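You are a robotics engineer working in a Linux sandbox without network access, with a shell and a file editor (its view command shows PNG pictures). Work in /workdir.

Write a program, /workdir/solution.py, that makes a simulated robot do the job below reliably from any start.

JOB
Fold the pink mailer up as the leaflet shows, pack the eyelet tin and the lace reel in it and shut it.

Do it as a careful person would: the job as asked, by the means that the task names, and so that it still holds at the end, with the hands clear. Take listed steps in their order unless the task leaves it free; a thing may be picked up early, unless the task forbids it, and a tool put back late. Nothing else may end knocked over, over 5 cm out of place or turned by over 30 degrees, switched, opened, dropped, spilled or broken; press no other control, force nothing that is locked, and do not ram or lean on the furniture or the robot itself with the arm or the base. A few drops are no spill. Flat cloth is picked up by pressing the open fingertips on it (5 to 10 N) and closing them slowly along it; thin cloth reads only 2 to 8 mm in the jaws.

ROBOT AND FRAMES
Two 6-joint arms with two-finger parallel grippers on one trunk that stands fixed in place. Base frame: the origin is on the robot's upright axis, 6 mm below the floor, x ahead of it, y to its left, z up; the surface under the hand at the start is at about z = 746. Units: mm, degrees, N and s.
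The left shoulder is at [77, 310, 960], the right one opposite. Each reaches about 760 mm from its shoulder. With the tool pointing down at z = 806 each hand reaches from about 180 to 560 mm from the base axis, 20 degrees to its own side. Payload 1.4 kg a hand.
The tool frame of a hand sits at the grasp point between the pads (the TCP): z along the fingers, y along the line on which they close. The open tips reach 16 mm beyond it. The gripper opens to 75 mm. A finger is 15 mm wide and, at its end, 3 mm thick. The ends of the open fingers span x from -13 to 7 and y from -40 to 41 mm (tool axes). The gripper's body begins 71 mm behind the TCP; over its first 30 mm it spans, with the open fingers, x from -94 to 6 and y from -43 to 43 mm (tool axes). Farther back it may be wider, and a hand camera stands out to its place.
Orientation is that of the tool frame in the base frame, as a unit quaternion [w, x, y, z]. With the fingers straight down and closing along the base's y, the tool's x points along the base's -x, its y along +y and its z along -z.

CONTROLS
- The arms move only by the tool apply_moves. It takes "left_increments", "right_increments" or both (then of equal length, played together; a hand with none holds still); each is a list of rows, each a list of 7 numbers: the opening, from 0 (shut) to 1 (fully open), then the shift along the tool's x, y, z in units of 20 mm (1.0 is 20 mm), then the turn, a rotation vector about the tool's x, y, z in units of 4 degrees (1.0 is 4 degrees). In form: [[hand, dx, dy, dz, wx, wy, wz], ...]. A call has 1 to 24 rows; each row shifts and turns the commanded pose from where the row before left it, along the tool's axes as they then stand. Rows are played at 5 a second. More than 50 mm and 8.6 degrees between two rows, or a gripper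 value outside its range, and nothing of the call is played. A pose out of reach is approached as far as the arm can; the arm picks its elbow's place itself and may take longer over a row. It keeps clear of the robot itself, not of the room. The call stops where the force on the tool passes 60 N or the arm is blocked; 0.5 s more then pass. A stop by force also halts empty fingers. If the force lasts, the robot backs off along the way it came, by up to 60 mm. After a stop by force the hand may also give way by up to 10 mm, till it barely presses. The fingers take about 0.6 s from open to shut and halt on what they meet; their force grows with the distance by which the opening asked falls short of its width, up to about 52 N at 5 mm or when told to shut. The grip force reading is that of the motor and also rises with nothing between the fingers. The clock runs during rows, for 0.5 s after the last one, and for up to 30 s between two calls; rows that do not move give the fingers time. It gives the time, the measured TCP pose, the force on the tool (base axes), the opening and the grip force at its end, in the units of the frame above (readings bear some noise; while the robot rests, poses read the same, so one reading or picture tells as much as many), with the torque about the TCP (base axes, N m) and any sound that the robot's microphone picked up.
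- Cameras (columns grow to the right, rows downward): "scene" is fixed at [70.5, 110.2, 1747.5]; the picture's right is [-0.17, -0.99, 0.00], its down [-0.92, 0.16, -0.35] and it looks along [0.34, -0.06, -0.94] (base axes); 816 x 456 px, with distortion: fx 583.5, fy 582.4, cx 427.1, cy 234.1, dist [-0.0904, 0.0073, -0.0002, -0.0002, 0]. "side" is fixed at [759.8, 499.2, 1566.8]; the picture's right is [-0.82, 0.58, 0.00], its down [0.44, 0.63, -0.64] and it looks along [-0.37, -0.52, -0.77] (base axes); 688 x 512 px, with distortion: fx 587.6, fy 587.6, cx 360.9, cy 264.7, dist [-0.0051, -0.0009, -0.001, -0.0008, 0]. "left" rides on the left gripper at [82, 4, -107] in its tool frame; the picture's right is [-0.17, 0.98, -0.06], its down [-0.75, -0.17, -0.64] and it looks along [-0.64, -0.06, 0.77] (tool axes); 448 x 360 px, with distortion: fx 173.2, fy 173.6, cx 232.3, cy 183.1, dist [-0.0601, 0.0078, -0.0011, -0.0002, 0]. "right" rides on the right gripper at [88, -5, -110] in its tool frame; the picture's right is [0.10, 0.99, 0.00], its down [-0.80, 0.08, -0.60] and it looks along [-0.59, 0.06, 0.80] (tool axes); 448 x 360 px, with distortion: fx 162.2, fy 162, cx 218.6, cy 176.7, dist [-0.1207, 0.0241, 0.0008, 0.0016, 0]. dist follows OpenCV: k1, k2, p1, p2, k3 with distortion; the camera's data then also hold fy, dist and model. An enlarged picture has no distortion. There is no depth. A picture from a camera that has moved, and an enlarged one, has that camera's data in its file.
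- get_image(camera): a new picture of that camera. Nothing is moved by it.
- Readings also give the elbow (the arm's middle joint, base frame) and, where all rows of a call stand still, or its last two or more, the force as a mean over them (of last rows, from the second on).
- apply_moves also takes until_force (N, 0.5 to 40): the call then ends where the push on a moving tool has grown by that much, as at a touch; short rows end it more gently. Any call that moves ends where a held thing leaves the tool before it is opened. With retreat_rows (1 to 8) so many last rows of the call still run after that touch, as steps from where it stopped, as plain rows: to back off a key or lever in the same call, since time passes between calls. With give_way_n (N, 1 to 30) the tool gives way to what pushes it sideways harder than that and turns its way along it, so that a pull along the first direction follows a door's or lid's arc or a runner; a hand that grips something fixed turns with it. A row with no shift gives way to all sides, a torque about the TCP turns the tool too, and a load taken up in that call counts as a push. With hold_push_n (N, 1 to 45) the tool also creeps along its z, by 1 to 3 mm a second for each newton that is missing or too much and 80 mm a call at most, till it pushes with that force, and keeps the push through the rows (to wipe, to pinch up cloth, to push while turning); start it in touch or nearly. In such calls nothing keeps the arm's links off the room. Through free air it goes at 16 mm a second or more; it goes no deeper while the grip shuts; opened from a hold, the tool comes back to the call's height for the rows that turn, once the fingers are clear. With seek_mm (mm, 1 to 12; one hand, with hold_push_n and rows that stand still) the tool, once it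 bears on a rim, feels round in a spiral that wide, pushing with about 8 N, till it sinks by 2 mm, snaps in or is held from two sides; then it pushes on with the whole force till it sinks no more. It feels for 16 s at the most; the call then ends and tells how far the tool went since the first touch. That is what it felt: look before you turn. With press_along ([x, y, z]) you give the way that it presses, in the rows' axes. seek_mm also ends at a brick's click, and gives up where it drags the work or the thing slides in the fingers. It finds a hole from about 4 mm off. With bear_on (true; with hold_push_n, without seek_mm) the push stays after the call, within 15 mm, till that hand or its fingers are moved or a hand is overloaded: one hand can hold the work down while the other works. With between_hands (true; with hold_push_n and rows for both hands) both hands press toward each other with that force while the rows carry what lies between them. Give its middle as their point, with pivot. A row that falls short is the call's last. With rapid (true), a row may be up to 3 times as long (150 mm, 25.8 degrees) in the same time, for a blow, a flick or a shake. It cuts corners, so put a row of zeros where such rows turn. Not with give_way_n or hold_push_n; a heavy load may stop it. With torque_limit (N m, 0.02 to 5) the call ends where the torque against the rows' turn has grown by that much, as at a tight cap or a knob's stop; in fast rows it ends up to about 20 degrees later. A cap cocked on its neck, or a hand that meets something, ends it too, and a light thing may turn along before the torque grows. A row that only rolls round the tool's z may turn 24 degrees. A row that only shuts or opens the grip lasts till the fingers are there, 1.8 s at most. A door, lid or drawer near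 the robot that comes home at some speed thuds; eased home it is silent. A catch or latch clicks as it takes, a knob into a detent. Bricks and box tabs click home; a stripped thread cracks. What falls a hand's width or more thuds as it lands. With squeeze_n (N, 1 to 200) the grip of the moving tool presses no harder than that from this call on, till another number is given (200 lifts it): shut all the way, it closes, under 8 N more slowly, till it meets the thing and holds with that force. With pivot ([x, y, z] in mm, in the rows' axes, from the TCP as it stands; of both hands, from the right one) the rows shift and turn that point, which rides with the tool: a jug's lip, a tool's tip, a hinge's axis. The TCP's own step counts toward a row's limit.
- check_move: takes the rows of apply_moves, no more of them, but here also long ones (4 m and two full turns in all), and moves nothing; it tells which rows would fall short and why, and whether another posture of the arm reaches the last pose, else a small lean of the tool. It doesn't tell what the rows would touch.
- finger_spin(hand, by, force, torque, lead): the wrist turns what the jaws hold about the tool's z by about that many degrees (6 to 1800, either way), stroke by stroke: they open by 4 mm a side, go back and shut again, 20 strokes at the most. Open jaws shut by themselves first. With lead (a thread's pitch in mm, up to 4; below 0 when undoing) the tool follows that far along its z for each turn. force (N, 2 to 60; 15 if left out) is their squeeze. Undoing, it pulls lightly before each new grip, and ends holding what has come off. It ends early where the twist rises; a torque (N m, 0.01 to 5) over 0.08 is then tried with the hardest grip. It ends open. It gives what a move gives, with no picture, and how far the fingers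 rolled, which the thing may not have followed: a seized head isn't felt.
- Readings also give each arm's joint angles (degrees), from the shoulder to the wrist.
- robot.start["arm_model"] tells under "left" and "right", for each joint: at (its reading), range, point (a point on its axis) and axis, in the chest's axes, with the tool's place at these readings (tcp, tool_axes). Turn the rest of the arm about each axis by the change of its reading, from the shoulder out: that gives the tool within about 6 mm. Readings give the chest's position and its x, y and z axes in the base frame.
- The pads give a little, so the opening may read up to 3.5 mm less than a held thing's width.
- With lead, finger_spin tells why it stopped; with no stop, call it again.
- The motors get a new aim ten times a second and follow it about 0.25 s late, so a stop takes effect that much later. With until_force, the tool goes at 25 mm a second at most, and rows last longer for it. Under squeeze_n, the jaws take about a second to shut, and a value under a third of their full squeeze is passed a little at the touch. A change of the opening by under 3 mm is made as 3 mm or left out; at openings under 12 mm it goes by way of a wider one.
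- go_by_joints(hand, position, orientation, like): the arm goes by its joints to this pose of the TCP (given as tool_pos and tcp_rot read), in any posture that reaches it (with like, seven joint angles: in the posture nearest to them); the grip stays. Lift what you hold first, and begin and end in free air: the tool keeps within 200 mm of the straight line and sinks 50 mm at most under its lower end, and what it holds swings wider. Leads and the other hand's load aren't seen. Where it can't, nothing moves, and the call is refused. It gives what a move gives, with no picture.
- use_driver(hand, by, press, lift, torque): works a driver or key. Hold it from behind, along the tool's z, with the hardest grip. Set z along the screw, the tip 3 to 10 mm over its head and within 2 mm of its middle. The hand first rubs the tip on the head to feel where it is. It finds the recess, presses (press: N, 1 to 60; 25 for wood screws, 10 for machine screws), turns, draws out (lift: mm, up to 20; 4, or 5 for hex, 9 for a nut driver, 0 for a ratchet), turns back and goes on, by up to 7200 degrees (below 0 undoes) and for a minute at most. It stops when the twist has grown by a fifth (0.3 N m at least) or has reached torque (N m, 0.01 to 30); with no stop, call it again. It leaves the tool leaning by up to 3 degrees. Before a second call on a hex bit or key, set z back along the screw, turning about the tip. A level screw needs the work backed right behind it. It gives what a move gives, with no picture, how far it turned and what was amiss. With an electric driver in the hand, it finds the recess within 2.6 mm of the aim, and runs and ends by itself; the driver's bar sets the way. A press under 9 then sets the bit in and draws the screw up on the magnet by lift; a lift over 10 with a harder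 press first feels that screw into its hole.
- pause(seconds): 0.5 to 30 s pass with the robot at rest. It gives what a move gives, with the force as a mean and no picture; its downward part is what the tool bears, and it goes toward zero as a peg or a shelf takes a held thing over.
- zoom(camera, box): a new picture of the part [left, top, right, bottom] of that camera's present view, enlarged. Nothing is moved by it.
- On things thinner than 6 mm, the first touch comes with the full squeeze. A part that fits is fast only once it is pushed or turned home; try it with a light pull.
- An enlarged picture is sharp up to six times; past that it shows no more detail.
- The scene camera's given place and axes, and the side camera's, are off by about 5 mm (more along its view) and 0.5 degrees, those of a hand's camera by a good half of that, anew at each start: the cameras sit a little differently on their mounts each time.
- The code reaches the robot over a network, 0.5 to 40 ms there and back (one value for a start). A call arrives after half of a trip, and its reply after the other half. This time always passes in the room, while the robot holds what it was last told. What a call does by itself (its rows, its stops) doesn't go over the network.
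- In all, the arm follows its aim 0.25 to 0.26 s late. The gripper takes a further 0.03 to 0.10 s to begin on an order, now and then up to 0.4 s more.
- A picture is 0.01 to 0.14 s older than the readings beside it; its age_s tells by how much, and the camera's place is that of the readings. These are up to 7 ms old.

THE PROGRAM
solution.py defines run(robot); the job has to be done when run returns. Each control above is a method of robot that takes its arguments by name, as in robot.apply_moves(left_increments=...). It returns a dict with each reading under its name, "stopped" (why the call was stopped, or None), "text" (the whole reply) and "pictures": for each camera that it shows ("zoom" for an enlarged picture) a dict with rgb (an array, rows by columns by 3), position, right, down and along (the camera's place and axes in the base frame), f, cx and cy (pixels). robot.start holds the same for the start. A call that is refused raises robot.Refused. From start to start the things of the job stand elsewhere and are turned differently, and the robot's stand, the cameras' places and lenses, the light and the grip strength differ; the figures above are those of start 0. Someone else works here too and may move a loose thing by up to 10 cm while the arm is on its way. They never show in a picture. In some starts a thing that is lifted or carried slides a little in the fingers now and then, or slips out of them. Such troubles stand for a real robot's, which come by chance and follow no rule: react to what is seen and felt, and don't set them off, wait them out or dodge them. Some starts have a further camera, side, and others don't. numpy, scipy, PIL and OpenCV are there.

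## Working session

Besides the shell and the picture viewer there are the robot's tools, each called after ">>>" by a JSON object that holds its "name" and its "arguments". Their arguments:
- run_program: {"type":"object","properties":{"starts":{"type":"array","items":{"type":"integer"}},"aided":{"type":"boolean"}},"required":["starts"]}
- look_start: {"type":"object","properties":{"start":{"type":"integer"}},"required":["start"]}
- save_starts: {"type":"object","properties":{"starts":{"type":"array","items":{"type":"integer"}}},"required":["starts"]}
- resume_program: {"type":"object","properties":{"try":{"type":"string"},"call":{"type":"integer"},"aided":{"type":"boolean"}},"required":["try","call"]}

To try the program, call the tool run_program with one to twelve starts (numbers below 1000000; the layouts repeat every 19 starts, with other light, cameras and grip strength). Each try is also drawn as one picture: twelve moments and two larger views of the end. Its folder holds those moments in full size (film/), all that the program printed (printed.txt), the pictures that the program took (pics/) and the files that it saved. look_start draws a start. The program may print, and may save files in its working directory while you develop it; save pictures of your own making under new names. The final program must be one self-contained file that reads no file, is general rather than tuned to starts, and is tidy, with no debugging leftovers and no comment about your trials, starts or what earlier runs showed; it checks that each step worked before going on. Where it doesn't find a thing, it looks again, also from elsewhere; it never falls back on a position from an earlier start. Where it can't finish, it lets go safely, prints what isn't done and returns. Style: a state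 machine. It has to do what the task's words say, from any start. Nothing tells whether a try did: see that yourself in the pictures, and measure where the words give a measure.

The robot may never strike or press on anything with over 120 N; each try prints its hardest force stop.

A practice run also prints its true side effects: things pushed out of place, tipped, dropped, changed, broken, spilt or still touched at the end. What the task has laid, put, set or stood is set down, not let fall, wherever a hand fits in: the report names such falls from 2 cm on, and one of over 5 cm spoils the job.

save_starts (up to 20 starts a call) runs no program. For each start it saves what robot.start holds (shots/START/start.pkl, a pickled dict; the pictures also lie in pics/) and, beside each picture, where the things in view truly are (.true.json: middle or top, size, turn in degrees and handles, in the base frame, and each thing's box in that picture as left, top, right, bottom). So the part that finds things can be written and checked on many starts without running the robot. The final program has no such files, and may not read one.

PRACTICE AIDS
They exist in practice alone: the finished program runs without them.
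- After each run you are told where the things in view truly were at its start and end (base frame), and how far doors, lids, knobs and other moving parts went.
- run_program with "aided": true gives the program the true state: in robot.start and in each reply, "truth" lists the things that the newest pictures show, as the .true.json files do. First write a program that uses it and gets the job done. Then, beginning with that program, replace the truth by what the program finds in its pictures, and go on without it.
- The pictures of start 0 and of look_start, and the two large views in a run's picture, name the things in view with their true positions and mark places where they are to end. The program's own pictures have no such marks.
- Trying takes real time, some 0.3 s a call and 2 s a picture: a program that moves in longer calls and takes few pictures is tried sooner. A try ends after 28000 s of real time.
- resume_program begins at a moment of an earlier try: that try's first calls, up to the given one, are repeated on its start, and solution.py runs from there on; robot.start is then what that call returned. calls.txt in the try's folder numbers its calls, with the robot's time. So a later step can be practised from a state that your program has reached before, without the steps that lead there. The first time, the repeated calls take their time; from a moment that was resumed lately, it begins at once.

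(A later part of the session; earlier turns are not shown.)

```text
truly, parts that move: pink mailer left inner wall turns from 90 (shut) to 0 (open) degrees: -0 at the start, -0 to 108.2 on the way, 84.5 at the end; pink mailer left wall top turns from 90 (shut) to 0 (open) degrees: -0 at the start, -0 to 95 on the way, 94.8 at the end; pink mailer left outer wall turns from 90 (shut) to 0 (open) degrees: -0 at the start, -0 to 91.2 on the way, 89.6 at the end; pink mailer left back ear turns from 90 (shut) to 0 (open) degrees: 0 at the start, 0 to 172 on the way, 89.8 at the end; pink mailer left front ear turns from 90 (shut) to 0 (open) degrees: -0 at the start, -2.6 to 172 on the way, 89.8 at the end; pink mailer left lid wing turns from 90 (shut) to 0 (open) degrees: 0 at the start, 0 to 169.6 on the way, 94 at the end; pink mailer back wall turns from 90 (shut) to 0 (open) degrees: -0 at the start, -0 to 91.3 on the way, 91 at the end; pink mailer lid turns from 90 (shut) to 0 (open) degrees: -0 at the start, -2.3 to 91.5 on the way, 87.1 at the end
The mailer is folded, packed and shut.

start 291: the program ran to its end; ended at 132 s after 116 calls; force stops 0; side effects: none; picture: runs/146_start291/film.png
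truly, at the start (base frame, mm): pink mailer middle [429.0, 142.0, 742.0], turned -77.0 degrees; eyelet tin middle [597.0, 7.0, 749.0], turned 24.0 degrees; pink mailer inside top [433.0, 143.0, 743.0], turned -77.0 degrees; lace reel middle [538.0, 385.0, 750.0], turned 135.0 degrees; spacer strip middle [264.0, 632.0, 751.0], turned 13.0 degrees; spacer strip middle [252.0, 566.0, 749.0], turned 37.0 degrees; spacer strip middle [285.0, 539.0, 751.0], turned 12.0 degrees; board rest middle [275.0, 635.0, 745.0], turned 24.0 degrees; spacer strip middle [244.0, 673.0, 751.0], turned 6.0 degrees; spacer strip middle [244.0, 724.0, 751.0], turned 13.0 degrees; book page middle [319.0, 449.0, 754.0], turned -77.0 degrees; book back board middle [406.0, 664.0, 762.0], turned -77.0 degrees; board rest middle [364.0, 460.0, 746.0], turned -77.0 degrees; book page middle [410.0, 470.0, 754.0], turned -77.0 degrees; yellow baby t-shirt middle [543.0, -305.0, 762.0], its own corners (two of the hem, then the upper outer ends) [[501.0, -395.0, 742.0], [546.0, -370.0, 762.0], [651.0, -362.0, 743.0], [486.0, -223.0, 741.0]], the middle of its top edge [634.0, -314.0, 748.0], 26% lying open; thumb nut middle [490.0, 566.0, 746.0], turned 119.0 degrees
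truly, at the end (base frame, mm): pink mailer middle [429.0, 142.0, 742.0], turned -77.0 degrees; eyelet tin middle [597.0, 7.0, 749.0], turned 24.0 degrees; pink mailer inside top [433.0, 143.0, 743.0], turned -77.0 degrees; lace reel middle [538.0, 385.0, 750.0], turned 135.0 degrees; book page middle [319.0, 449.0, 754.0], turned -77.0 degrees; spacer strip middle [285.0, 539.0, 751.0], turned 12.0 degrees; spacer strip middle [252.0, 566.0, 749.0], turned 37.0 degrees; board rest middle [364.0, 460.0, 746.0], turned -77.0 degrees; book page middle [410.0, 470.0, 754.0], turned -77.0 degrees; spacer strip middle [264.0, 632.0, 751.0], turned 13.0 degrees; board rest middle [275.0, 635.0, 745.0], turned 24.0 degrees; spacer strip middle [244.0, 673.0, 751.0], turned 6.0 degrees; pink mailer left inner wall middle [388.0, 313.0, 742.0], turned to -0.0 degrees (shut 90.0, open 0.0); pink mailer left wall top middle [396.0, 281.0, 742.0], turned to -0.0 degrees (shut 90.0, open 0.0); spacer strip middle [244.0, 724.0, 751.0], turned 13.0 degrees; pink mailer left front ear middle [331.0, 218.0, 742.0], turned to -0.0 degrees (shut 90.0, open 0.0)
truly, parts that move: pink mailer left inner wall turns from 90 (shut) to 0 (open) degrees: -0 at the start, -0 to -0 on the way, -0 at the end; pink mailer left wall top turns from 90 (shut) to 0 (open) degrees: -0 at the start, -0 to -0 on the way, -0 at the end; pink mailer left front ear turns from 90 (shut) to 0 (open) degrees: -0 at the start, -0 to -0 on the way, -0 at the end; pink mailer left outer wall turns from 90 (shut) to 0 (open) degrees: -0 at the start, -0 to -0 on the way, -0 at the end; pink mailer left back ear turns from 90 (shut) to 0 (open) degrees: 0 at the start, 0 to 0 on the way, 0 at the end; pink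 mailer left lid wing turns from 90 (shut) to 0 (open) degrees: 0 at the start, 0 to 0 on the way, 0 at the end; pink mailer back wall turns from 90 (shut) to 0 (open) degrees: -0 at the start, -0 to -0 on the way, -0 at the end; pink mailer front wall turns from 90 (shut) to 0 (open) degrees: 0 at the start, 0 to 0 on the way, 0 at the end
find the blank: the left camera does not find the blank where it lay
find the blank: the left camera does not find the blank where it lay
find the blank: the left camera does not find the blank where it lay
find the blank: the left camera does not find the blank where it lay
Not done: find the blank, fold a first ear, fold the left back ear, fold the right back ear, raise the back wall, lift the front wall, steady the back wall, stand the front wall up, fold the right front ear, fold the left front ear, raise the left outer wall, lock the left inner wall, press the left tab home, raise the right outer wall, lock the right inner wall, press the right tab home, press the left tab again, pack the eyelet tin, pack the lace reel, fold the left wing, fold the right wing, crease the tuck flap, shut the lid, press the lid home, make the lid stay down

start 292: the program ran to its end; ended at 1148 s after 487 calls; force stops 0; side effects: none; picture: runs/146_start292/film.png
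truly, at the start (base frame, mm): pink mailer middle [268.0, -76.0, 735.0], turned -128.0 degrees; eyelet tin middle [466.0, 153.0, 742.0], turned 123.0 degrees; pink mailer inside top [271.0, -79.0, 736.0], turned -128.0 degrees; lace reel middle [230.0, -335.0, 742.0], turned -101.0 degrees; spacer strip middle [310.0, 422.0, 745.0], turned -16.0 degrees; spacer strip middle [294.0, 454.0, 745.0], turned -15.0 degrees; board rest middle [309.0, 465.0, 738.0], turned -8.0 degrees; book back board middle [452.0, 444.0, 756.0], turned -98.0 degrees; spacer strip middle [295.0, 385.0, 745.0], turned -11.0 degrees; spacer strip middle [315.0, 531.0, 745.0], turned 7.0 degrees; thumb nut middle [437.0, 349.0, 739.0], turned 22.0 degrees; spacer strip middle [323.0, 560.0, 745.0], turned -8.0 degrees; book page middle [387.0, 262.0, 747.0], turned -98.0 degrees; board rest middle [340.0, 269.0, 738.0], turned -98.0 degrees; book page middle [294.0, 276.0, 747.0], turned -98.0 degrees; book page middle [384.0, 650.0, 746.0], turned -88.0 degrees
truly, at the end (base frame, mm): pink mailer middle [368.0, -30.0, 735.0], turned -90.0 degrees; eyelet tin middle [373.0, -1.0, 745.0], turned -178.0 degrees; pink mailer inside top [372.0, -30.0, 736.0], turned -90.0 degrees; lace reel middle [371.0, -57.0, 745.0], turned -90.0 degrees; book page middle [387.0, 262.0, 747.0], turned -98.0 degrees; board rest middle [340.0, 269.0, 738.0], turned -98.0 degrees; book page middle [294.0, 276.0, 747.0], turned -98.0 degrees; thumb nut middle [516.0, 239.0, 739.0], turned 58.0 degrees; pink mailer right wall top middle [368.0, -106.0, 796.0], turned to 86.3 degrees (shut 90.0, open 0.0); pink mailer left wall top middle [367.0, 45.0, 795.0], turned to 94.7 degrees (shut 90.0, open 0.0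); thumb nut middle [437.0, 349.0, 739.0], turned 22.0 degrees; pink mailer left outer wall middle [367.0, 48.0, 765.0], turned to 89.6 degrees (shut 90.0, open 0.0); pink mailer right outer wall middle [368.0, -109.0, 765.0], turned to 89.6 degrees (shut 90.0, open 0.0); pink mailer left back ear middle [394.0, 45.0, 763.0], turned to 89.6 degrees (shut 90.0, open 0.0); pink mailer right back ear middle [395.0, -105.0, 763.0], turned to 89.4 degrees (shut 90.0, open 0.0); pink mailer right inner wall middle [368.0, -102.0, 766.0], turned to 93.1 degrees (shut 90.0, open 0.0)
truly, parts that move: pink mailer left inner wall turns from 90 (shut) to 0 (open) degrees: -0 at the start, -0 to 110.4 on the way, 84.7 at the end; pink mailer left wall top turns from 90 (shut) to 0 (open) degrees: -0 at the start, -0 to 94.8 on the way, 94.7 at the end; pink mailer left outer wall turns from 90 (shut) to 0 (open) degrees: -0 at the start, -0 to 91 on the way, 89.6 at the end; pink mailer left back ear turns from 90 (shut) to 0 (open) degrees: 0 at the start, 0 to 172 on the way, 89.6 at the end; pink mailer left front ear turns from 90 (shut) to 0 (open) degrees: -0 at the start, -11.1 to 172 on the way, 89.6 at the end; pink mailer left lid wing turns from 90 (shut) to 0 (open) degrees: 0 at the start, -1.4 to 171.6 on the way, 98.6 at the end; pink mailer back wall turns from 90 (shut) to 0 (open) degrees: -0 at the start, -0 to 91.3 on the way, 91.3 at the end; pink mailer lid turns from 90 (shut) to 0 (open) degrees: -0 at the start, -2.3 to 91.5 on the way, 91.5 at the end
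move the eyelet tin aside: the eyelet tin is not where it lay
The mailer is folded, packed and shut.

start 293: the program ran to its end; ended at 1171 s after 544 calls; force stops 0; side effects: none; picture: runs/146_start293/film.png
truly, at the start (base frame, mm): pink mailer middle [369.0, 134.0, 740.0], turned -69.0 degrees; eyelet tin middle [570.0, 6.0, 746.0], turned -132.0 degrees; pink mailer inside top [373.0, 136.0, 741.0], turned -69.0 degrees; lace reel middle [415.0, 370.0, 747.0], turned 105.0 degrees; spacer strip middle [227.0, 591.0, 747.0], turned 5.0 degrees; spacer strip middle [180.0, 618.0, 751.0], turned 1.0 degrees; spacer strip middle [192.0, 663.0, 749.0], turned 13.0 degrees; board rest middle [158.0, 661.0, 744.0], turned 11.0 degrees; spacer strip middle [182.0, 707.0, 749.0], turned 13.0 degrees; book page middle [248.0, 481.0, 751.0], turned -77.0 degrees; board rest middle [294.0, 492.0, 743.0], turned -77.0 degrees; book page middle [341.0, 503.0, 751.0], turned -77.0 degrees; book back board middle [333.0, 697.0, 761.0], turned -77.0 degrees; yellow baby t-shirt middle [484.0, -269.0, 760.0], its own corners (two of the hem, then the upper outer ends) [[443.0, -360.0, 740.0], [488.0, -335.0, 760.0], [593.0, -325.0, 741.0], [426.0, -188.0, 739.0]], the middle of its top edge [575.0, -278.0, 747.0], 26% lying open; spacer strip middle [172.0, 751.0, 749.0], turned 13.0 degrees; thumb nut middle [442.0, 607.0, 744.0], turned 113.0 degrees
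truly, at the end (base frame, mm): pink mailer middle [360.0, -17.0, 740.0], turned -90.0 degrees; eyelet tin middle [364.0, 10.0, 749.0], turned 178.0 degrees; pink mailer inside top [364.0, -17.0, 741.0], turned -90.0 degrees; lace reel middle [363.0, -48.0, 750.0], turned 93.0 degrees; yellow baby t-shirt middle [484.0, -269.0, 760.0], its own corners (two of the hem, then the upper outer ends) [[443.0, -360.0, 740.0], [488.0, -334.0, 760.0], [593.0, -325.0, 741.0], [424.0, -191.0, 739.0]], the middle of its top edge [575.0, -278.0, 747.0], 26% lying open; pink mailer left wall top middle [360.0, 58.0, 801.0], turned to 94.3 degrees (shut 90.0, open 0.0); pink mailer right wall top middle [360.0, -92.0, 801.0], turned to 87.2 degrees (shut 90.0, open 0.0); pink mailer left outer wall middle [360.0, 61.0, 771.0], turned to 89.6 degrees (shut 90.0, open 0.0); pink mailer left back ear middle [387.0, 58.0, 768.0], turned to 90.1 degrees (shut 90.0, open 0.0); pink mailer right outer wall middle [360.0, -96.0, 771.0], turned to 89.5 degrees (shut 90.0, open 0.0); pink mailer left lid wing middle [359.0, 48.0, 783.0], turned to 95.5 degrees (shut 90.0, open 0.0); pink mailer right back ear middle [387.0, -92.0, 768.0], turned to 89.4 degrees (shut 90.0, open 0.0); pink mailer left inner wall middle [360.0, 54.0, 771.0], turned to 85.0 degrees (shut 90.0, open 0.0); pink mailer right lid wing middle [358.0, -82.0, 783.0], turned to 95.6 degrees (shut 90.0, open 0.0); pink mailer right inner wall middle [360.0, -88.0, 772.0], turned to 92.1 degrees (shut 90.0, open 0.0); pink mailer left front ear middle [332.0, 58.0, 769.0], turned to 90.0 degrees (shut 90.0, open 0.0)
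truly, parts that move: pink mailer left inner wall turns from 90 (shut) to 0 (open) degrees: -0 at the start, -0 to 109.5 on the way, 85 at the end; pink mailer left wall top turns from 90 (shut) to 0 (open) degrees: -0 at the start, -0.1 to 94.3 on the way, 94.3 at the end; pink mailer left outer wall turns from 90 (shut) to 0 (open) degrees: -0 at the start, -0 to 91.6 on the way, 89.6 at the end; pink mailer left front ear turns from 90 (shut) to 0 (open) degrees: -0 at the start, -7.7 to 172 on the way, 90 at the end; pink mailer left back ear turns from 90 (shut) to 0 (open) degrees: 0 at the start, 0 to 172 on the way, 90.1 at the end; pink mailer left lid wing turns from 90 (shut) to 0 (open) degrees: 0 at the start, -1.1 to 166.6 on the way, 95.5 at the end; pink mailer back wall turns from 90 (shut) to 0 (open) degrees: -0 at the start, -0 to 91.3 on the way, 91.1 at the end; pink mailer lid turns from 90 (shut) to 0 (open) degrees: -0 at the start, -7.3 to 91.5 on the way, 83.6 at the end
The mailer is folded, packed and shut.

start 294: the program ran to its end; ended at 1069 s after 487 calls; force stops 0; side effects: none; picture: runs/146_start294/film.png
truly, at the start (base frame, mm): pink mailer middle [330.0, -178.0, 737.0], turned -107.0 degrees; eyelet tin middle [513.0, -26.0, 744.0], turned 96.0 degrees; pink mailer inside top [334.0, -179.0, 739.0], turned -107.0 degrees; lace reel middle [499.0, -405.0, 745.0], turned -115.0 degrees; yellow baby t-shirt middle [284.0, -576.0, 757.0], its own corners (two of the hem, then the upper outer ends) [[209.0, -641.0, 737.0], [261.0, -637.0, 758.0], [360.0, -672.0, 739.0], [266.0, -478.0, 737.0]], the middle of its top edge [363.0, -621.0, 744.0], 26% lying open; board rest middle [364.0, 350.0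, 741.0], turned -30.0 degrees; spacer strip middle [400.0, 349.0, 746.0], turned -11.0 degrees; spacer strip middle [409.0, 410.0, 747.0], turned 0.0 degrees; spacer strip middle [402.0, 312.0, 744.0], turned -24.0 degrees; spacer strip middle [418.0, 438.0, 747.0], turned -11.0 degrees; spacer strip middle [427.0, 482.0, 738.0], turned -11.0 degrees; book page middle [415.0, 206.0, 749.0], turned -120.0 degrees; board rest middle [453.0, 184.0, 741.0], turned -120.0 degrees; book back board middle [551.0, 365.0, 758.0], turned -101.0 degrees; thumb nut middle [539.0, 267.0, 741.0], turned 104.0 degrees; book page middle [490.0, 163.0, 749.0], turned -120.0 degrees
truly, at the end (base frame, mm): pink mailer middle [367.0, 2.0, 737.0], turned -91.0 degrees; eyelet tin middle [359.0, -29.0, 747.0], turned -3.0 degrees; pink mailer inside top [371.0, 2.0, 739.0], turned -91.0 degrees; lace reel middle [362.0, 30.0, 748.0], turned -105.0 degrees; book page middle [415.0, 206.0, 749.0], turned -120.0 degrees; spacer strip middle [402.0, 312.0, 744.0], turned -24.0 degrees; board rest middle [453.0, 184.0, 741.0], turned -120.0 degrees; spacer strip middle [400.0, 349.0, 746.0], turned -11.0 degrees; board rest middle [364.0, 350.0, 741.0], turned -30.0 degrees; book page middle [490.0, 163.0, 749.0], turned -120.0 degrees; pink mailer right wall top middle [365.0, -73.0, 798.0], turned to 88.5 degrees (shut 90.0, open 0.0); pink mailer left wall top middle [368.0, 78.0, 798.0], turned to 94.8 degrees (shut 90.0, open 0.0); thumb nut middle [539.0, 267.0, 741.0], turned 104.0 degrees; pink mailer right outer wall middle [365.0, -76.0, 768.0], turned to 89.5 degrees (shut 90.0, open 0.0); pink mailer left outer wall middle [368.0, 81.0, 768.0], turned to 89.6 degrees (shut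 90.0, open 0.0); pink mailer right back ear middle [392.0, -73.0, 766.0], turned to 89.4 degrees (shut 90.0, open 0.0)
truly, parts that move: pink mailer right inner wall turns from 90 (shut) to 0 (open) degrees: -0 at the start, -0 to 110.3 on the way, 90.8 at the end; pink mailer right wall top turns from 90 (shut) to 0 (open) degrees: -0 at the start, -0 to 98.7 on the way, 88.5 at the end; pink mailer right outer wall turns from 90 (shut) to 0 (open) degrees: -0 at the start, -0 to 90.7 on the way, 89.5 at the end; pink mailer right front ear turns from 90 (shut) to 0 (open) degrees: -0 at the start, -14.7 to 172 on the way, 89.4 at the end; pink mailer right back ear turns from 90 (shut) to 0 (open) degrees: 0 at the start, 0 to 172 on the way, 89.4 at the end; pink mailer left inner wall turns from 90 (shut) to 0 (open) degrees: -0 at the start, -0 to 109.9 on the way, 84.5 at the end; pink mailer left wall top turns from 90 (shut) to 0 (open) degrees: -0 at the start, -0 to 95 on the way, 94.8 at the end; pink mailer left outer wall turns from 90 (shut) to 0 (open) degrees: -0 at the start, -0 to 91.5 on the way, 89.6 at the end
The mailer is folded, packed and shut.

start 295: the program ran to its end; ended at 1109 s after 539 calls; force stops 0; side effects: none; picture: runs/146_start295/film.png
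truly, at the start (base frame, mm): pink mailer middle [471.0, 31.0, 738.0], turned -86.0 degrees; eyelet tin middle [659.0, 292.0, 745.0], turned 55.0 degrees; pink mailer inside top [475.0, 32.0, 739.0], turned -86.0 degrees; lace reel middle [635.0, -157.0, 745.0], turned -143.0 degrees; yellow baby t-shirt middle [428.0, -422.0, 758.0], its own corners (two of the hem, then the upper outer ends) [[366.0, -499.0, 738.0], [416.0, -486.0, 758.0], [520.0, -504.0, 739.0], [393.0, -329.0, 737.0]], the middle of its top edge [514.0, -453.0, 744.0], 26% lying open; spacer strip middle [346.0, 470.0, 748.0], turned -34.0 degrees; spacer strip middle [349.0, 516.0, 748.0], turned -32.0 degrees; board rest middle [360.0, 540.0, 741.0], turned -22.0 degrees; spacer strip middle [389.0, 612.0, 748.0], turned -14.0 degrees; spacer strip middle [423.0, 558.0, 745.0], turned -12.0 degrees; book page middle [385.0, 337.0, 749.0], turned -119.0 degrees; spacer strip middle [387.0, 650.0, 748.0], turned -1.0 degrees; board rest middle [423.0, 315.0, 741.0], turned -119.0 degrees; book page middle [461.0, 293.0, 749.0], turned -119.0 degrees; book back board middle [529.0, 551.0, 759.0], turned -91.0 degrees; book page middle [412.0, 744.0, 750.0], turned -91.0 degrees
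truly, at the end (base frame, mm): pink mailer middle [381.0, -33.0, 738.0], turned -96.0 degrees; eyelet tin middle [386.0, -2.0, 748.0], turned -8.0 degrees; lace reel middle [388.0, -63.0, 748.0], turned -171.0 degrees; book page middle [461.0, 293.0, 749.0], turned -119.0 degrees; board rest middle [423.0, 315.0, 741.0], turned -119.0 degrees; pink mailer left wall top middle [390.0, 42.0, 799.0], turned to 94.2 degrees (shut 90.0, open 0.0); yellow baby t-shirt middle [428.0, -422.0, 758.0], its own corners (two of the hem, then the upper outer ends) [[366.0, -499.0, 738.0], [416.0, -486.0, 758.0], [520.0, -504.0, 739.0], [393.0, -329.0, 737.0]], the middle of its top edge [514.0, -453.0, 744.0], 26% lying open; book page middle [385.0, 337.0, 749.0], turned -119.0 degrees; pink mailer right wall top middle [373.0, -108.0, 799.0], turned to 86.6 degrees (shut 90.0, open 0.0); pink mailer left outer wall middle [390.0, 45.0, 769.0], turned to 89.6 degrees (shut 90.0, open 0.0); pink mailer left back ear middle [416.0, 39.0, 766.0], turned to 89.9 degrees (shut 90.0, open 0.0); pink mailer left inner wall middle [389.0, 38.0, 769.0], turned to 85.1 degrees (shut 90.0, open 0.0); pink mailer left front ear middle [362.0, 44.0, 767.0], turned to 89.9 degrees (shut 90.0, open 0.0); pink mailer left lid wing middle [390.0, 31.0, 775.0], turned to 95.9 degrees (shut 90.0, open 0.0); pink mailer right back ear middle [400.0, -111.0, 766.0], turned to 89.4 degrees (shut 90.0, open 0.0); pink mailer right outer wall middle [373.0, -111.0, 769.0], turned to 89.6 degrees (shut 90.0, open 0.0)
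truly, parts that move: pink mailer left inner wall turns from 90 (shut) to 0 (open) degrees: -0 at the start, -0 to 110.1 on the way, 85.1 at the end; pink mailer left wall top turns from 90 (shut) to 0 (open) degrees: -0 at the start, -0 to 94.2 on the way, 94.2 at the end; pink mailer left outer wall turns from 90 (shut) to 0 (open) degrees: -0 at the start, -0 to 91.2 on the way, 89.6 at the end; pink mailer left back ear turns from 90 (shut) to 0 (open) degrees: 0 at the start, 0 to 172 on the way, 89.9 at the end; pink mailer left front ear turns from 90 (shut) to 0 (open) degrees: -0 at the start, -17.7 to 172 on the way, 89.9 at the end; pink mailer left lid wing turns from 90 (shut) to 0 (open) degrees: 0 at the start, -1.5 to 167.9 on the way, 95.9 at the end; pink mailer back wall turns from 90 (shut) to 0 (open) degrees: -0 at the start, -0 to 91.3 on the way, 91.3 at the end; pink mailer lid turns from 90 (shut) to 0 (open) degrees: -0 at the start, -7.9 to 91.5 on the way, 91.5 at the end
The mailer is folded, packed and shut.

start 296: the program ran to its end; ended at 1124 s after 511 calls; force stops 0; side effects: none; picture: runs/146_start296/film.png
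truly, at the start (base frame, mm): pink mailer middle [421.0, -40.0, 744.0], turned -103.0 degrees; eyelet tin middle [500.0, -251.0, 751.0], turned -171.0 degrees; pink mailer inside top [425.0, -40.0, 745.0], turned -103.0 degrees; lace reel middle [665.0, 130.0, 751.0], turned 99.0 degrees; yellow baby t-shirt middle [326.0, -475.0, 763.0], its own corners (two of the hem, then the upper outer ends) [[252.0, -542.0, 744.0], [304.0, -537.0, 764.0], [404.0, -570.0, 745.0], [306.0, -378.0, 743.0]], the middle of its top edge [406.0, -519.0, 750.0], 26% lying open; spacer strip middle [392.0, 459.0, 753.0], turned -36.0 degrees; spacer strip middle [396.0, 511.0, 751.0], turned -46.0 degrees; spacer strip middle [416.0, 408.0, 751.0], turned -10.0 degrees; book page middle [410.0, 295.0, 755.0], turned -111.0 degrees; spacer strip middle [440.0, 541.0, 752.0], turned -10.0 degrees; board rest middle [452.0, 503.0, 747.0], turned -43.0 degrees; spacer strip middle [448.0, 585.0, 749.0], turned -10.0 degrees; board rest middle [449.0, 280.0, 747.0], turned -111.0 degrees; book page middle [489.0, 265.0, 755.0], turned -111.0 degrees; book back board middle [575.0, 470.0, 764.0], turned -100.0 degrees; book page middle [461.0, 702.0, 756.0], turned -108.0 degrees
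truly, at the end (base frame, mm): pink mailer middle [382.0, -20.0, 744.0], turned -93.0 degrees; eyelet tin middle [377.0, -49.0, 754.0], turned 178.0 degrees; pink mailer inside top [386.0, -20.0, 745.0], turned -93.0 degrees; lace reel middle [387.0, 9.0, 754.0], turned 105.0 degrees; book page middle [410.0, 295.0, 755.0], turned -111.0 degrees; board rest middle [449.0, 280.0, 747.0], turned -111.0 degrees; book page middle [489.0, 265.0, 755.0], turned -111.0 degrees; pink mailer left wall top middle [386.0, 55.0, 804.0], turned to 94.6 degrees (shut 90.0, open 0.0); pink mailer right wall top middle [378.0, -95.0, 805.0], turned to 87.2 degrees (shut 90.0, open 0.0); pink mailer left outer wall middle [386.0, 59.0, 774.0], turned to 89.6 degrees (shut 90.0, open 0.0); pink mailer right back ear middle [405.0, -96.0, 772.0], turned to 89.4 degrees (shut 90.0, open 0.0); pink mailer right outer wall middle [378.0, -98.0, 774.0], turned to 89.6 degrees (shut 90.0, open 0.0); pink mailer left back ear middle [413.0, 54.0, 772.0], turned to 89.4 degrees (shut 90.0, open 0.0); pink mailer left inner wall middle [386.0, 51.0, 774.0], turned to 84.7 degrees (shut 90.0, open 0.0); pink mailer left front ear middle [358.0, 57.0, 773.0], turned to 89.5 degrees (shut 90.0, open 0.0); pink mailer right inner wall middle [378.0, -91.0, 775.0], turned to 92.1 degrees (shut 90.0, open 0.0)
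truly, parts that move: pink mailer right inner wall turns from 90 (shut) to 0 (open) degrees: -0 at the start, -0 to 111.3 on the way, 92.1 at the end; pink mailer right wall top turns from 90 (shut) to 0 (open) degrees: -0 at the start, -0.1 to 98.5 on the way, 87.2 at the end; pink mailer left inner wall turns from 90 (shut) to 0 (open) degrees: -0 at the start, -0 to 109.8 on the way, 84.7 at the end; pink mailer left wall top turns from 90 (shut) to 0 (open) degrees: -0 at the start, -0.1 to 94.9 on the way, 94.6 at the end; pink mailer left outer wall turns from 90 (shut) to 0 (open) degrees: -0 at the start, -0 to 90.8 on the way, 89.6 at the end; pink mailer left back ear turns from 90 (shut) to 0 (open) degrees: 0 at the start, 0 to 172 on the way, 89.4 at the end; pink mailer left front ear turns from 90 (shut) to 0 (open) degrees: -0 at the start, -14.9 to 172 on the way, 89.5 at the end; pink mailer left lid wing turns from 90 (shut) to 0 (open) degrees: 0 at the start, -1.5 to 161.3 on the way, 94.4 at the end
The mailer is folded, packed and shut.

start 297: the program ran to its end; ended at 1127 s after 486 calls; force stops 0; side effects: none; picture: runs/146_start297/film.png
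truly, at the start (base frame, mm): pink mailer middle [338.0, -62.0, 732.0], turned -134.0 degrees; eyelet tin middle [591.0, 62.0, 738.0], turned 179.0 degrees; pink mailer inside top [341.0, -65.0, 733.0], turned -134.0 degrees; lace reel middle [296.0, -293.0, 740.0], turned -140.0 degrees; spacer strip middle [371.0, 462.0, 739.0], turned 16.0 degrees; spacer strip middle [399.0, 409.0, 739.0], turned -16.0 degrees; spacer strip middle [423.0, 499.0, 743.0], turned -15.0 degrees; board rest middle [416.0, 516.0, 736.0], turned 18.0 degrees; spacer strip middle [406.0, 566.0, 743.0], turned -47.0 degrees; spacer strip middle [387.0, 364.0, 732.0], turned -15.0 degrees; pink mailer right lid wing middle [390.0, -235.0, 732.0], turned to 0.0 degrees (shut 90.0, open 0.0); pink mailer right back ear middle [328.0, -185.0, 732.0], turned to 0.0 degrees (shut 90.0, open 0.0); book page middle [379.0, 266.0, 744.0], turned -105.0 degrees; book back board middle [551.0, 417.0, 753.0], turned -105.0 degrees; pink mailer right inner wall middle [217.0, -189.0, 732.0], turned to -0.0 degrees (shut 90.0, open 0.0); pink mailer right wall top middle [239.0, -165.0, 732.0], turned to -0.0 degrees (shut 90.0, open 0.0)
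truly, at the end (base frame, mm): pink mailer middle [385.0, -44.0, 732.0], turned -89.0 degrees; eyelet tin middle [386.0, -16.0, 741.0], turned 175.0 degrees; pink mailer inside top [389.0, -44.0, 733.0], turned -89.0 degrees; lace reel middle [382.0, -75.0, 743.0], turned 164.0 degrees; book page middle [462.0, 244.0, 744.0], turned -105.0 degrees; board rest middle [421.0, 255.0, 735.0], turned -105.0 degrees; book page middle [379.0, 266.0, 744.0], turned -105.0 degrees; pink mailer left wall top middle [384.0, 31.0, 793.0], turned to 85.7 degrees (shut 90.0, open 0.0); pink mailer right wall top middle [386.0, -119.0, 793.0], turned to 89.0 degrees (shut 90.0, open 0.0); thumb nut middle [552.0, 201.0, 736.0], turned 52.0 degrees; pink mailer left outer wall middle [384.0, 35.0, 763.0], turned to 89.6 degrees (shut 90.0, open 0.0); pink mailer right outer wall middle [386.0, -122.0, 763.0], turned to 89.5 degrees (shut 90.0, open 0.0); pink mailer left back ear middle [411.0, 31.0, 760.0], turned to 90.0 degrees (shut 90.0, open 0.0); pink mailer right back ear middle [413.0, -119.0, 760.0], turned to 89.4 degrees (shut 90.0, open 0.0); pink mailer left inner wall middle [384.0, 27.0, 764.0], turned to 93.6 degrees (shut 90.0, open 0.0); pink mailer right inner wall middle [386.0, -115.0, 763.0], turned to 90.3 degrees (shut 90.0, open 0.0)
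truly, parts that move: pink mailer right lid wing turns from 90 (shut) to 0 (open) degrees: 0 at the start, -0.2 to 163.9 on the way, 96.5 at the end; pink mailer right back ear turns from 90 (shut) to 0 (open) degrees: 0 at the start, 0 to 172 on the way, 89.4 at the end; pink mailer right inner wall turns from 90 (shut) to 0 (open) degrees: -0 at the start, -0 to 109.1 on the way, 90.3 at the end; pink mailer right wall top turns from 90 (shut) to 0 (open) degrees: -0 at the start, -0 to 98.9 on the way, 89 at the end; pink mailer left inner wall turns from 90 (shut) to 0 (open) degrees: -0 at the start, -0 to 121.7 on the way, 93.6 at the end; pink mailer left wall top turns from 90 (shut) to 0 (open) degrees: -0 at the start, -0.8 to 91.7 on the way, 85.7 at the end; pink mailer left outer wall turns from 90 (shut) to 0 (open) degrees: -0 at the start, -0 to 91.4 on the way, 89.6 at the end; pink mailer left back ear turns from 90 (shut) to 0 (open) degrees: 0 at the start, 0 to 172 on the way, 90 at the end
lock the left inner wall: the left hand would come too near the chest
lock the left inner wall: the left hand would come too near the chest
The mailer is folded, packed and shut.

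start 298: the program ran to its end; ended at 1212 s after 549 calls; force stops 0; side effects: none; picture: runs/146_start298/film.png
truly, at the start (base frame, mm): pink mailer middle [290.0, 125.0, 746.0], turned -91.0 degrees; eyelet tin middle [420.0, -139.0, 753.0], turned 141.0 degrees; pink mailer inside top [294.0, 125.0, 748.0], turned -91.0 degrees; lace reel middle [412.0, 330.0, 754.0], turned 23.0 degrees; pink mailer right wall top middle [287.0, -18.0, 746.0], turned to -0.0 degrees (shut 90.0, open 0.0); pink mailer right outer wall middle [287.0, 16.0, 746.0], turned to -0.0 degrees (shut 90.0, open 0.0); pink mailer right inner wall middle [286.0, -51.0, 746.0], turned to -0.0 degrees (shut 90.0, open 0.0); pink mailer right front ear middle [210.0, 30.0, 746.0], turned to -0.0 degrees (shut 90.0, open 0.0); pink mailer right back ear middle [366.0, 27.0, 746.0], turned to 0.0 degrees (shut 90.0, open 0.0); spacer strip middle [167.0, 516.0, 752.0], turned 12.0 degrees; spacer strip middle [156.0, 564.0, 756.0], turned 13.0 degrees; book page middle [192.0, 419.0, 758.0], turned -85.0 degrees; book page middle [276.0, 426.0, 758.0], turned -85.0 degrees; board rest middle [234.0, 423.0, 750.0], turned -85.0 degrees; spacer strip middle [165.0, 624.0, 756.0], turned 12.0 degrees; pink mailer front wall middle [211.0, 127.0, 746.0], turned to 0.0 degrees (shut 90.0, open 0.0)
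truly, at the end (base frame, mm): pink mailer middle [388.0, -28.0, 746.0], turned -95.0 degrees; eyelet tin middle [373.0, -60.0, 756.0], turned 175.0 degrees; pink mailer inside top [392.0, -29.0, 748.0], turned -95.0 degrees; lace reel middle [370.0, 1.0, 757.0], turned 14.0 degrees; yellow baby t-shirt middle [426.0, -325.0, 766.0], its own corners (two of the hem, then the upper outer ends) [[384.0, -416.0, 746.0], [429.0, -391.0, 766.0], [535.0, -382.0, 748.0], [369.0, -243.0, 746.0]], the middle of its top edge [517.0, -335.0, 753.0], 27% lying open; pink mailer right wall top middle [382.0, -103.0, 807.0], turned to 89.0 degrees (shut 90.0, open 0.0); pink mailer left wall top middle [394.0, 47.0, 807.0], turned to 90.6 degrees (shut 90.0, open 0.0); pink mailer right back ear middle [409.0, -106.0, 775.0], turned to 89.4 degrees (shut 90.0, open 0.0); pink mailer right outer wall middle [381.0, -107.0, 777.0], turned to 89.5 degrees (shut 90.0, open 0.0); pink mailer right lid wing middle [381.0, -93.0, 792.0], turned to 96.2 degrees (shut 90.0, open 0.0); pink mailer left outer wall middle [395.0, 50.0, 777.0], turned to 89.6 degrees (shut 90.0, open 0.0); pink mailer right inner wall middle [382.0, -100.0, 778.0], turned to 90.3 degrees (shut 90.0, open 0.0); pink mailer left lid wing middle [392.0, 38.0, 792.0], turned to 92.5 degrees (shut 90.0, open 0.0); pink mailer left back ear middle [421.0, 44.0, 775.0], turned to 90.0 degrees (shut 90.0, open 0.0); pink mailer left inner wall middle [394.0, 43.0, 777.0], turned to 88.7 degrees (shut 90.0, open 0.0); pink mailer left front ear middle [367.0, 49.0, 775.0], turned to 90.0 degrees (shut 90.0, open 0.0)
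truly, parts that move: pink mailer right wall top turns from 90 (shut) to 0 (open) degrees: -0 at the start, -0 to 98.7 on the way, 89 at the end; pink mailer right outer wall turns from 90 (shut) to 0 (open) degrees: -0 at the start, -0 to 90.8 on the way, 89.5 at the end; pink mailer right inner wall turns from 90 (shut) to 0 (open) degrees: -0 at the start, -0 to 108 on the way, 90.3 at the end; pink mailer right front ear turns from 90 (shut) to 0 (open) degrees: -0 at the start, -12 to 172 on the way, 89.4 at the end; pink mailer right back ear turns from 90 (shut) to 0 (open) degrees: 0 at the start, 0 to 172 on the way, 89.4 at the end; pink mailer front wall turns from 90 (shut) to 0 (open) degrees: 0 at the start, 0 to 140.6 on the way, 89.5 at the end; pink mailer left inner wall turns from 90 (shut) to 0 (open) degrees: -0 at the start, -0 to 109.3 on the way, 88.7 at the end; pink mailer left wall top turns from 90 (shut) to 0 (open) degrees: -0 at the start, -0 to 92.1 on the way, 90.6 at the end
Not done: make the lid stay down

start 299: the program ran to its end; ended at 1022 s after 468 calls; force stops 0; side effects: none; picture: runs/146_start299/film.png
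truly, at the start (base frame, mm): pink mailer middle [324.0, 67.0, 738.0], turned -96.0 degrees; eyelet tin middle [473.0, -219.0, 746.0], turned -71.0 degrees; pink mailer inside top [328.0, 66.0, 740.0], turned -96.0 degrees; lace reel middle [494.0, 256.0, 745.0], turned 87.0 degrees; yellow baby t-shirt middle [420.0, -442.0, 758.0], its own corners (two of the hem, then the upper outer ends) [[376.0, -532.0, 738.0], [422.0, -508.0, 759.0], [527.0, -502.0, 740.0], [366.0, -359.0, 738.0]], the middle of its top edge [511.0, -454.0, 745.0], 26% lying open; pink mailer left wall top middle [340.0, 209.0, 738.0], turned to -0.0 degrees (shut 90.0, open 0.0); pink mailer left inner wall middle [343.0, 242.0, 738.0], turned to -0.0 degrees (shut 90.0, open 0.0); pink mailer left outer wall middle [336.0, 175.0, 738.0], turned to -0.0 degrees (shut 90.0, open 0.0); book page middle [323.0, 317.0, 750.0], turned -87.0 degrees; pink mailer left front ear middle [257.0, 171.0, 738.0], turned to -0.0 degrees (shut 90.0, open 0.0); pink mailer left back ear middle [412.0, 154.0, 738.0], turned to 0.0 degrees (shut 90.0, open 0.0); board rest middle [277.0, 315.0, 742.0], turned -87.0 degrees; book page middle [230.0, 313.0, 750.0], turned -87.0 degrees; pink mailer front wall middle [245.0, 76.0, 738.0], turned to 0.0 degrees (shut 90.0, open 0.0); pink mailer back wall middle [403.0, 58.0, 738.0], turned to -0.0 degrees (shut 90.0, open 0.0); pink mailer left lid wing middle [490.0, 138.0, 738.0], turned to 0.0 degrees (shut 90.0, open 0.0)
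truly, at the end (base frame, mm): pink mailer middle [386.0, -29.0, 738.0], turned -89.0 degrees; eyelet tin middle [392.0, -61.0, 749.0], turned -1.0 degrees; lace reel middle [393.0, -5.0, 748.0], turned 93.0 degrees; pink mailer left wall top middle [385.0, 46.0, 799.0], turned to 94.0 degrees (shut 90.0, open 0.0); pink mailer right wall top middle [386.0, -104.0, 799.0], turned to 87.7 degrees (shut 90.0, open 0.0); book page middle [324.0, 317.0, 750.0], turned -87.0 degrees; pink mailer left outer wall middle [385.0, 50.0, 769.0], turned to 89.6 degrees (shut 90.0, open 0.0); pink mailer left back ear middle [412.0, 46.0, 767.0], turned to 90.0 degrees (shut 90.0, open 0.0); pink mailer right outer wall middle [386.0, -108.0, 769.0], turned to 89.5 degrees (shut 90.0, open 0.0); pink mailer left inner wall middle [385.0, 42.0, 769.0], turned to 85.3 degrees (shut 90.0, open 0.0); pink mailer left lid wing middle [387.0, 35.0, 775.0], turned to 98.7 degrees (shut 90.0, open 0.0); pink mailer left front ear middle [357.0, 46.0, 768.0], turned to 89.9 degrees (shut 90.0, open 0.0); pink mailer right inner wall middle [386.0, -100.0, 770.0], turned to 91.7 degrees (shut 90.0, open 0.0); yellow baby t-shirt middle [420.0, -442.0, 758.0], its own corners (two of the hem, then the upper outer ends) [[376.0, -532.0, 738.0], [422.0, -508.0, 759.0], [527.0, -502.0, 740.0], [366.0, -359.0, 738.0]], the middle of its top edge [511.0, -454.0, 745.0], 26% lying open; pink mailer right lid wing middle [388.0, -94.0, 775.0], turned to 96.4 degrees (shut 90.0, open 0.0); pink mailer right front ear middle [358.0, -104.0, 768.0], turned to 89.4 degrees (shut 90.0, open 0.0)
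truly, parts that move: pink mailer left wall top turns from 90 (shut) to 0 (open) degrees: -0 at the start, -0 to 94.1 on the way, 94 at the end; pink mailer left inner wall turns from 90 (shut) to 0 (open) degrees: -0 at the start, -0 to 110 on the way, 85.3 at the end; pink mailer left outer wall turns from 90 (shut) to 0 (open) degrees: -0 at the start, -1.1 to 90.9 on the way, 89.6 at the end; pink mailer left front ear turns from 90 (shut) to 0 (open) degrees: -0 at the start, -12.3 to 172 on the way, 89.9 at the end; pink mailer left back ear turns from 90 (shut) to 0 (open) degrees: 0 at the start, 0 to 172 on the way, 90 at the end; pink mailer front wall turns from 90 (shut) to 0 (open) degrees: 0 at the start, 0 to 140.8 on the way, 89.2 at the end; pink mailer back wall turns from 90 (shut) to 0 (open) degrees: -0 at the start, -0.3 to 91.3 on the way, 91.3 at the end; pink mailer left lid wing turns from 90 (shut) to 0 (open) degrees: 0 at the start, -1.5 to 166.9 on the way, 98.7 at the end
The mailer is folded, packed and shut.
```

```bash
cd /workdir
python3 tools/ends.py 146; cp v/m.png v/m1.png; cat src/e_cal.py; grep -n "def sight_flat_blank" -B30 -A32 src/c_see.py; ls runs/146_start291/pics/*.png | xargs -n1 basename | tr '\n' ' '
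```

```text
# ---------------------------------------------------------------- calibration on the flat blank

# Rows: joint offsets, sag, play under weight, play when driven, the arm's stand, the camera's mount.
ERROR_MEANS = np.array([[0] * 6, [0, 0.045, 0.03, 0.3, 0.2, 0], [0] * 6, [-0.15, -0.03, 0, -0.03, -0.04, -0.04],
                        [0] * 6, [0] * 6])
ERROR_SPREADS = np.array([[3] * 6, [0.05, 0.05, 0.05, 0.3, 0.3, 0.3], [0.1, 0.1, 0.1, 0.2, 0.2, 0.2], [0.1] * 6,
                          [0.7, 0.7, 1, 12, 12, 12], [0.3, 0.3, 0.3, 3, 3, 3]])

# Hand postures and fingertip places (x, y to the hand's side, z) from which a hand's camera sights the blank.
SIGHTINGS = [
    (across, 0, 50, (30, 200, 120)), (across, 30, 25, (70, 130, 90)), (across, 45, 0, (50, 70, 100)),
    (across, 20, -15, (0, 40, 70)), (across, 0, 0, (50, 120, 60)), (across, 5, 10, (-10, 170, 70)),
    (along, 45, 0, (0, 110, 70)), (along, 35, 25, (80, 40, 90)), (along, 30, -10, (-20, 10, 60)),
    (along, 0, 0, (-50, 30, 70)), (along, 10, 35, (40, 70, 100)),
]


def sight_from_afar(view):
    """Finds the flat blank in a view whose direction is off by several degrees."""
    turns = [view.pose @ frame(turn((x, y, z))) for x in range(-12, 13, 3) for y in range(-12, 13, 3) for z in (-4, 0, 4)]
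    view.pose = max(turns, key=lambda pose: rim_contrast(view, pose))
    return sight_flat_blank(view, (14, 8, 5, 3, 2))


def fit_arm(arm, blank, mount, sightings):
    """Fits the arm's errors to camera poses that were sighted on the blank. Also gives the misses in millimetres."""
    def model(x):
        x = ERROR_MEANS + x.reshape(6, 6) * ERROR_SPREADS
        return x[:4], blank @ nudge(x[4]) @ inverse(blank), mount @ nudge(x[5])

    def misses(x):
        errors, stand, camera = model(x)
        steps = [inverse(stand @ chain(arm.hand, q + (errors * causes).sum(0))[0]) @ blank @ seen @ inverse(camera)
                 for q, causes, seen in sightings]
        return np.array([np.r_[step[:3, 3], 3 * turn_of(step[:3, :3])] for step in steps])

    fit = least_squares(lambda x: np.r_[misses(x).ravel(), x / 2], np.zeros(36), loss='soft_l1', max_nfev=25)
    return model(fit.x), np.linalg.norm(misses(fit.x)[:, :3], axis=1)


def park(body, *arms):
    for arm in arms:
        arm.work = np.eye(4)
        arm.to((230, 430 * arm.sign, 930), DOWN, TIP, pace=40, swing=8)
    body.play()


def sighting_poses(arm, blank):
    """The sighting poses that this arm can take, each brought toward the middle of its reach as far as needed."""
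    for posture, first, second, (x, y, z) in SIGHTINGS:
        rotation, place = posture(arm, first, second), apply(blank, (x, y * arm.sign, z))
        for share in np.arange(0, 1, 0.1):
            tip = place + share * (vec(370, 130 * arm.sign, place[2]) - place)
            q, room = arm.joints_at(frame(rotation, tip - rotation @ TIP))
            if room > 6 and chest_gap(arm_balls(arm.hand, q)) > 45:
                yield tip, rotation
                break


def calibrate_arm(body, arm, blank):
    shots = []
    for tip, rotation in list(sighting_poses(arm, blank)):
        arm.to(tip, rotation, TIP, grip=0, pace=40, swing=8)
        arm.to()
        body.play()
        picture = body.robot.get_image(camera=arm.hand)['pictures'][arm.hand]
        mount = inverse(arm.read) @ camera_pose(picture)
        shots.append((*arm.joints(), View(picture, inverse(blank) @ arm.pose() @ arm.mount)))
    park(body, arm)
    sightings = [(q, causes, view.pose) for q, causes, view in shots if sight_from_afar(view)]
    if len(sightings) >= 6:
        model, misses = fit_arm(arm, blank, mount, sightings)
        if np.median(misses) < 2:
            return model
    raise Trouble(f'the {arm.hand} camera does not find the blank where it lay')
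91-        _, score, _, (column, row) = cv2.minMaxLoc(match)
92-        if score > best[0]:
93-            best = (score, frame(turn(yaw * EZ), (*plan.xy[row, column] + 292, height)))
94-    return best[::-1]
95-
96-
97-BLANK_PLAN = Plan((-130, -230), (280, 230), 0.5)
98-BLANK_PANELS = np.max([BLANK_PLAN.mask([outline]) * (k + 1) for k, (*_, outline) in enumerate(PANELS.values())], 0)
99-
100-
101-def blank_rim(*clear):
102-    """Points on the blank's cut edge with no card at these distances beside them, their normals and panels."""
103-    rims = [rim_of(outline) for *_, outline in PANELS.values()]
104-    points, normals = map(np.vstack, zip(*rims))
105-    owners = np.repeat(range(len(rims)), [len(rim) for rim, _ in rims])
106-    free = sample(BLANK_PANELS, BLANK_PLAN.cells(points[:, None] + normals[:, None] * vec(*clear)[:, None])).max(1) == 0
107-    free &= (abs(points[:, 1]) < 204) | (abs(points[:, 0]) > 12)
108-    return points[free], normals[free], owners[free]
109-
110-
111-BLANK_RIM = blank_rim(3, 6, 9)[0] + CARD / 2 * EZ, blank_rim(3, 6, 9)[1]
112-
113-
114-def rim_contrast(view, pose):
115-    points, normals = BLANK_RIM
116-    pixels = view.pixels(points[::3, None] + normals[::3, None] * vec(-7, 7)[:, None], pose)
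117-    pink = np.clip(sample(view.pink, pixels), 0, 45)
118-    return (pink[:, 0] - pink[:, 1]) @ view.holds(pixels).all(1)
119-
120-
121:def sight_flat_blank(view, reaches):
122-    """Corrects the camera's pose by the flat blank's rim. Tells whether the rim was found."""
123-    points, normals = BLANK_RIM
124-    for reach in reaches:
125-        pixels = view.pixels(points)
126-        along = unit(view.pixels(points + np.cross(normals, EZ)) - pixels)
127-        across = along[:, ::-1] * (-1, 1)
128-        across *= np.sign(((view.pixels(points + normals) - pixels) * across).sum(1))[:, None]
129-        steps = np.arange(-reach - 3, reach + 3.1, 0.25)
130-        lines = pixels[:, None] + across[:, None] * steps[:, None]
131-        pink, light = sample(view.pink, lines), sample(view.rgb, lines).mean(-1)
132-        peak = gaussian_filter1d(pink, 2, order=1)[:, 12:-12].argmin(1)
133-        rows = np.arange(len(peak))
134-        good = view.holds(lines).all(1) & (pink[rows, peak] - pink[rows, peak + 24] > 16)
135-        good &= light[rows, peak + 24] > 0.4 * light[rows, peak]
136-        if good.sum() < 80:
137-            return False
138-        found = lines[rows, peak + 12][good]
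139-        fit = least_squares(lambda x: ((view.pixels(points[good], view.pose @ nudge(x)) - found) * across[good]).sum(1),
140-                            np.zeros(6), loss='cauchy', f_scale=max(0.4, reach / 6), max_nfev=30)
141-        view.pose = view.pose @ nudge(fit.x)
142-    return np.mean(abs(fit.fun) < 1) > 0.7
000_left.png 000_right.png 000_scene.png 000_side.png 002_scene.png 004_zoom.png 006_left.png 009_left.png 011_left.png 013_left.png 015_left.png 018_left.png 020_left.png 022_left.png 025_left.png 027_left.png 029_left.png 036_scene.png 038_zoom.png 040_left.png 043_left.png 045_left.png 047_left.png 049_left.png 052_left.png 054_left.png 056_left.png 059_left.png 061_left.png 063_left.png 070_scene.png 072_zoom.png 074_left.png 077_left.png 079_left.png 081_left.png 083_left.png 086_left.png 088_left.png 090_left.png 093_left.png 095_left.png 097_left.png 104_scene.png 106_zoom.png 108_left.png 110_left.png 113_left.png 115_left.png 117_left.png 119_left.png 122_left.png 124_left.png 126_left.png 128_left.png 131_left.png 
```

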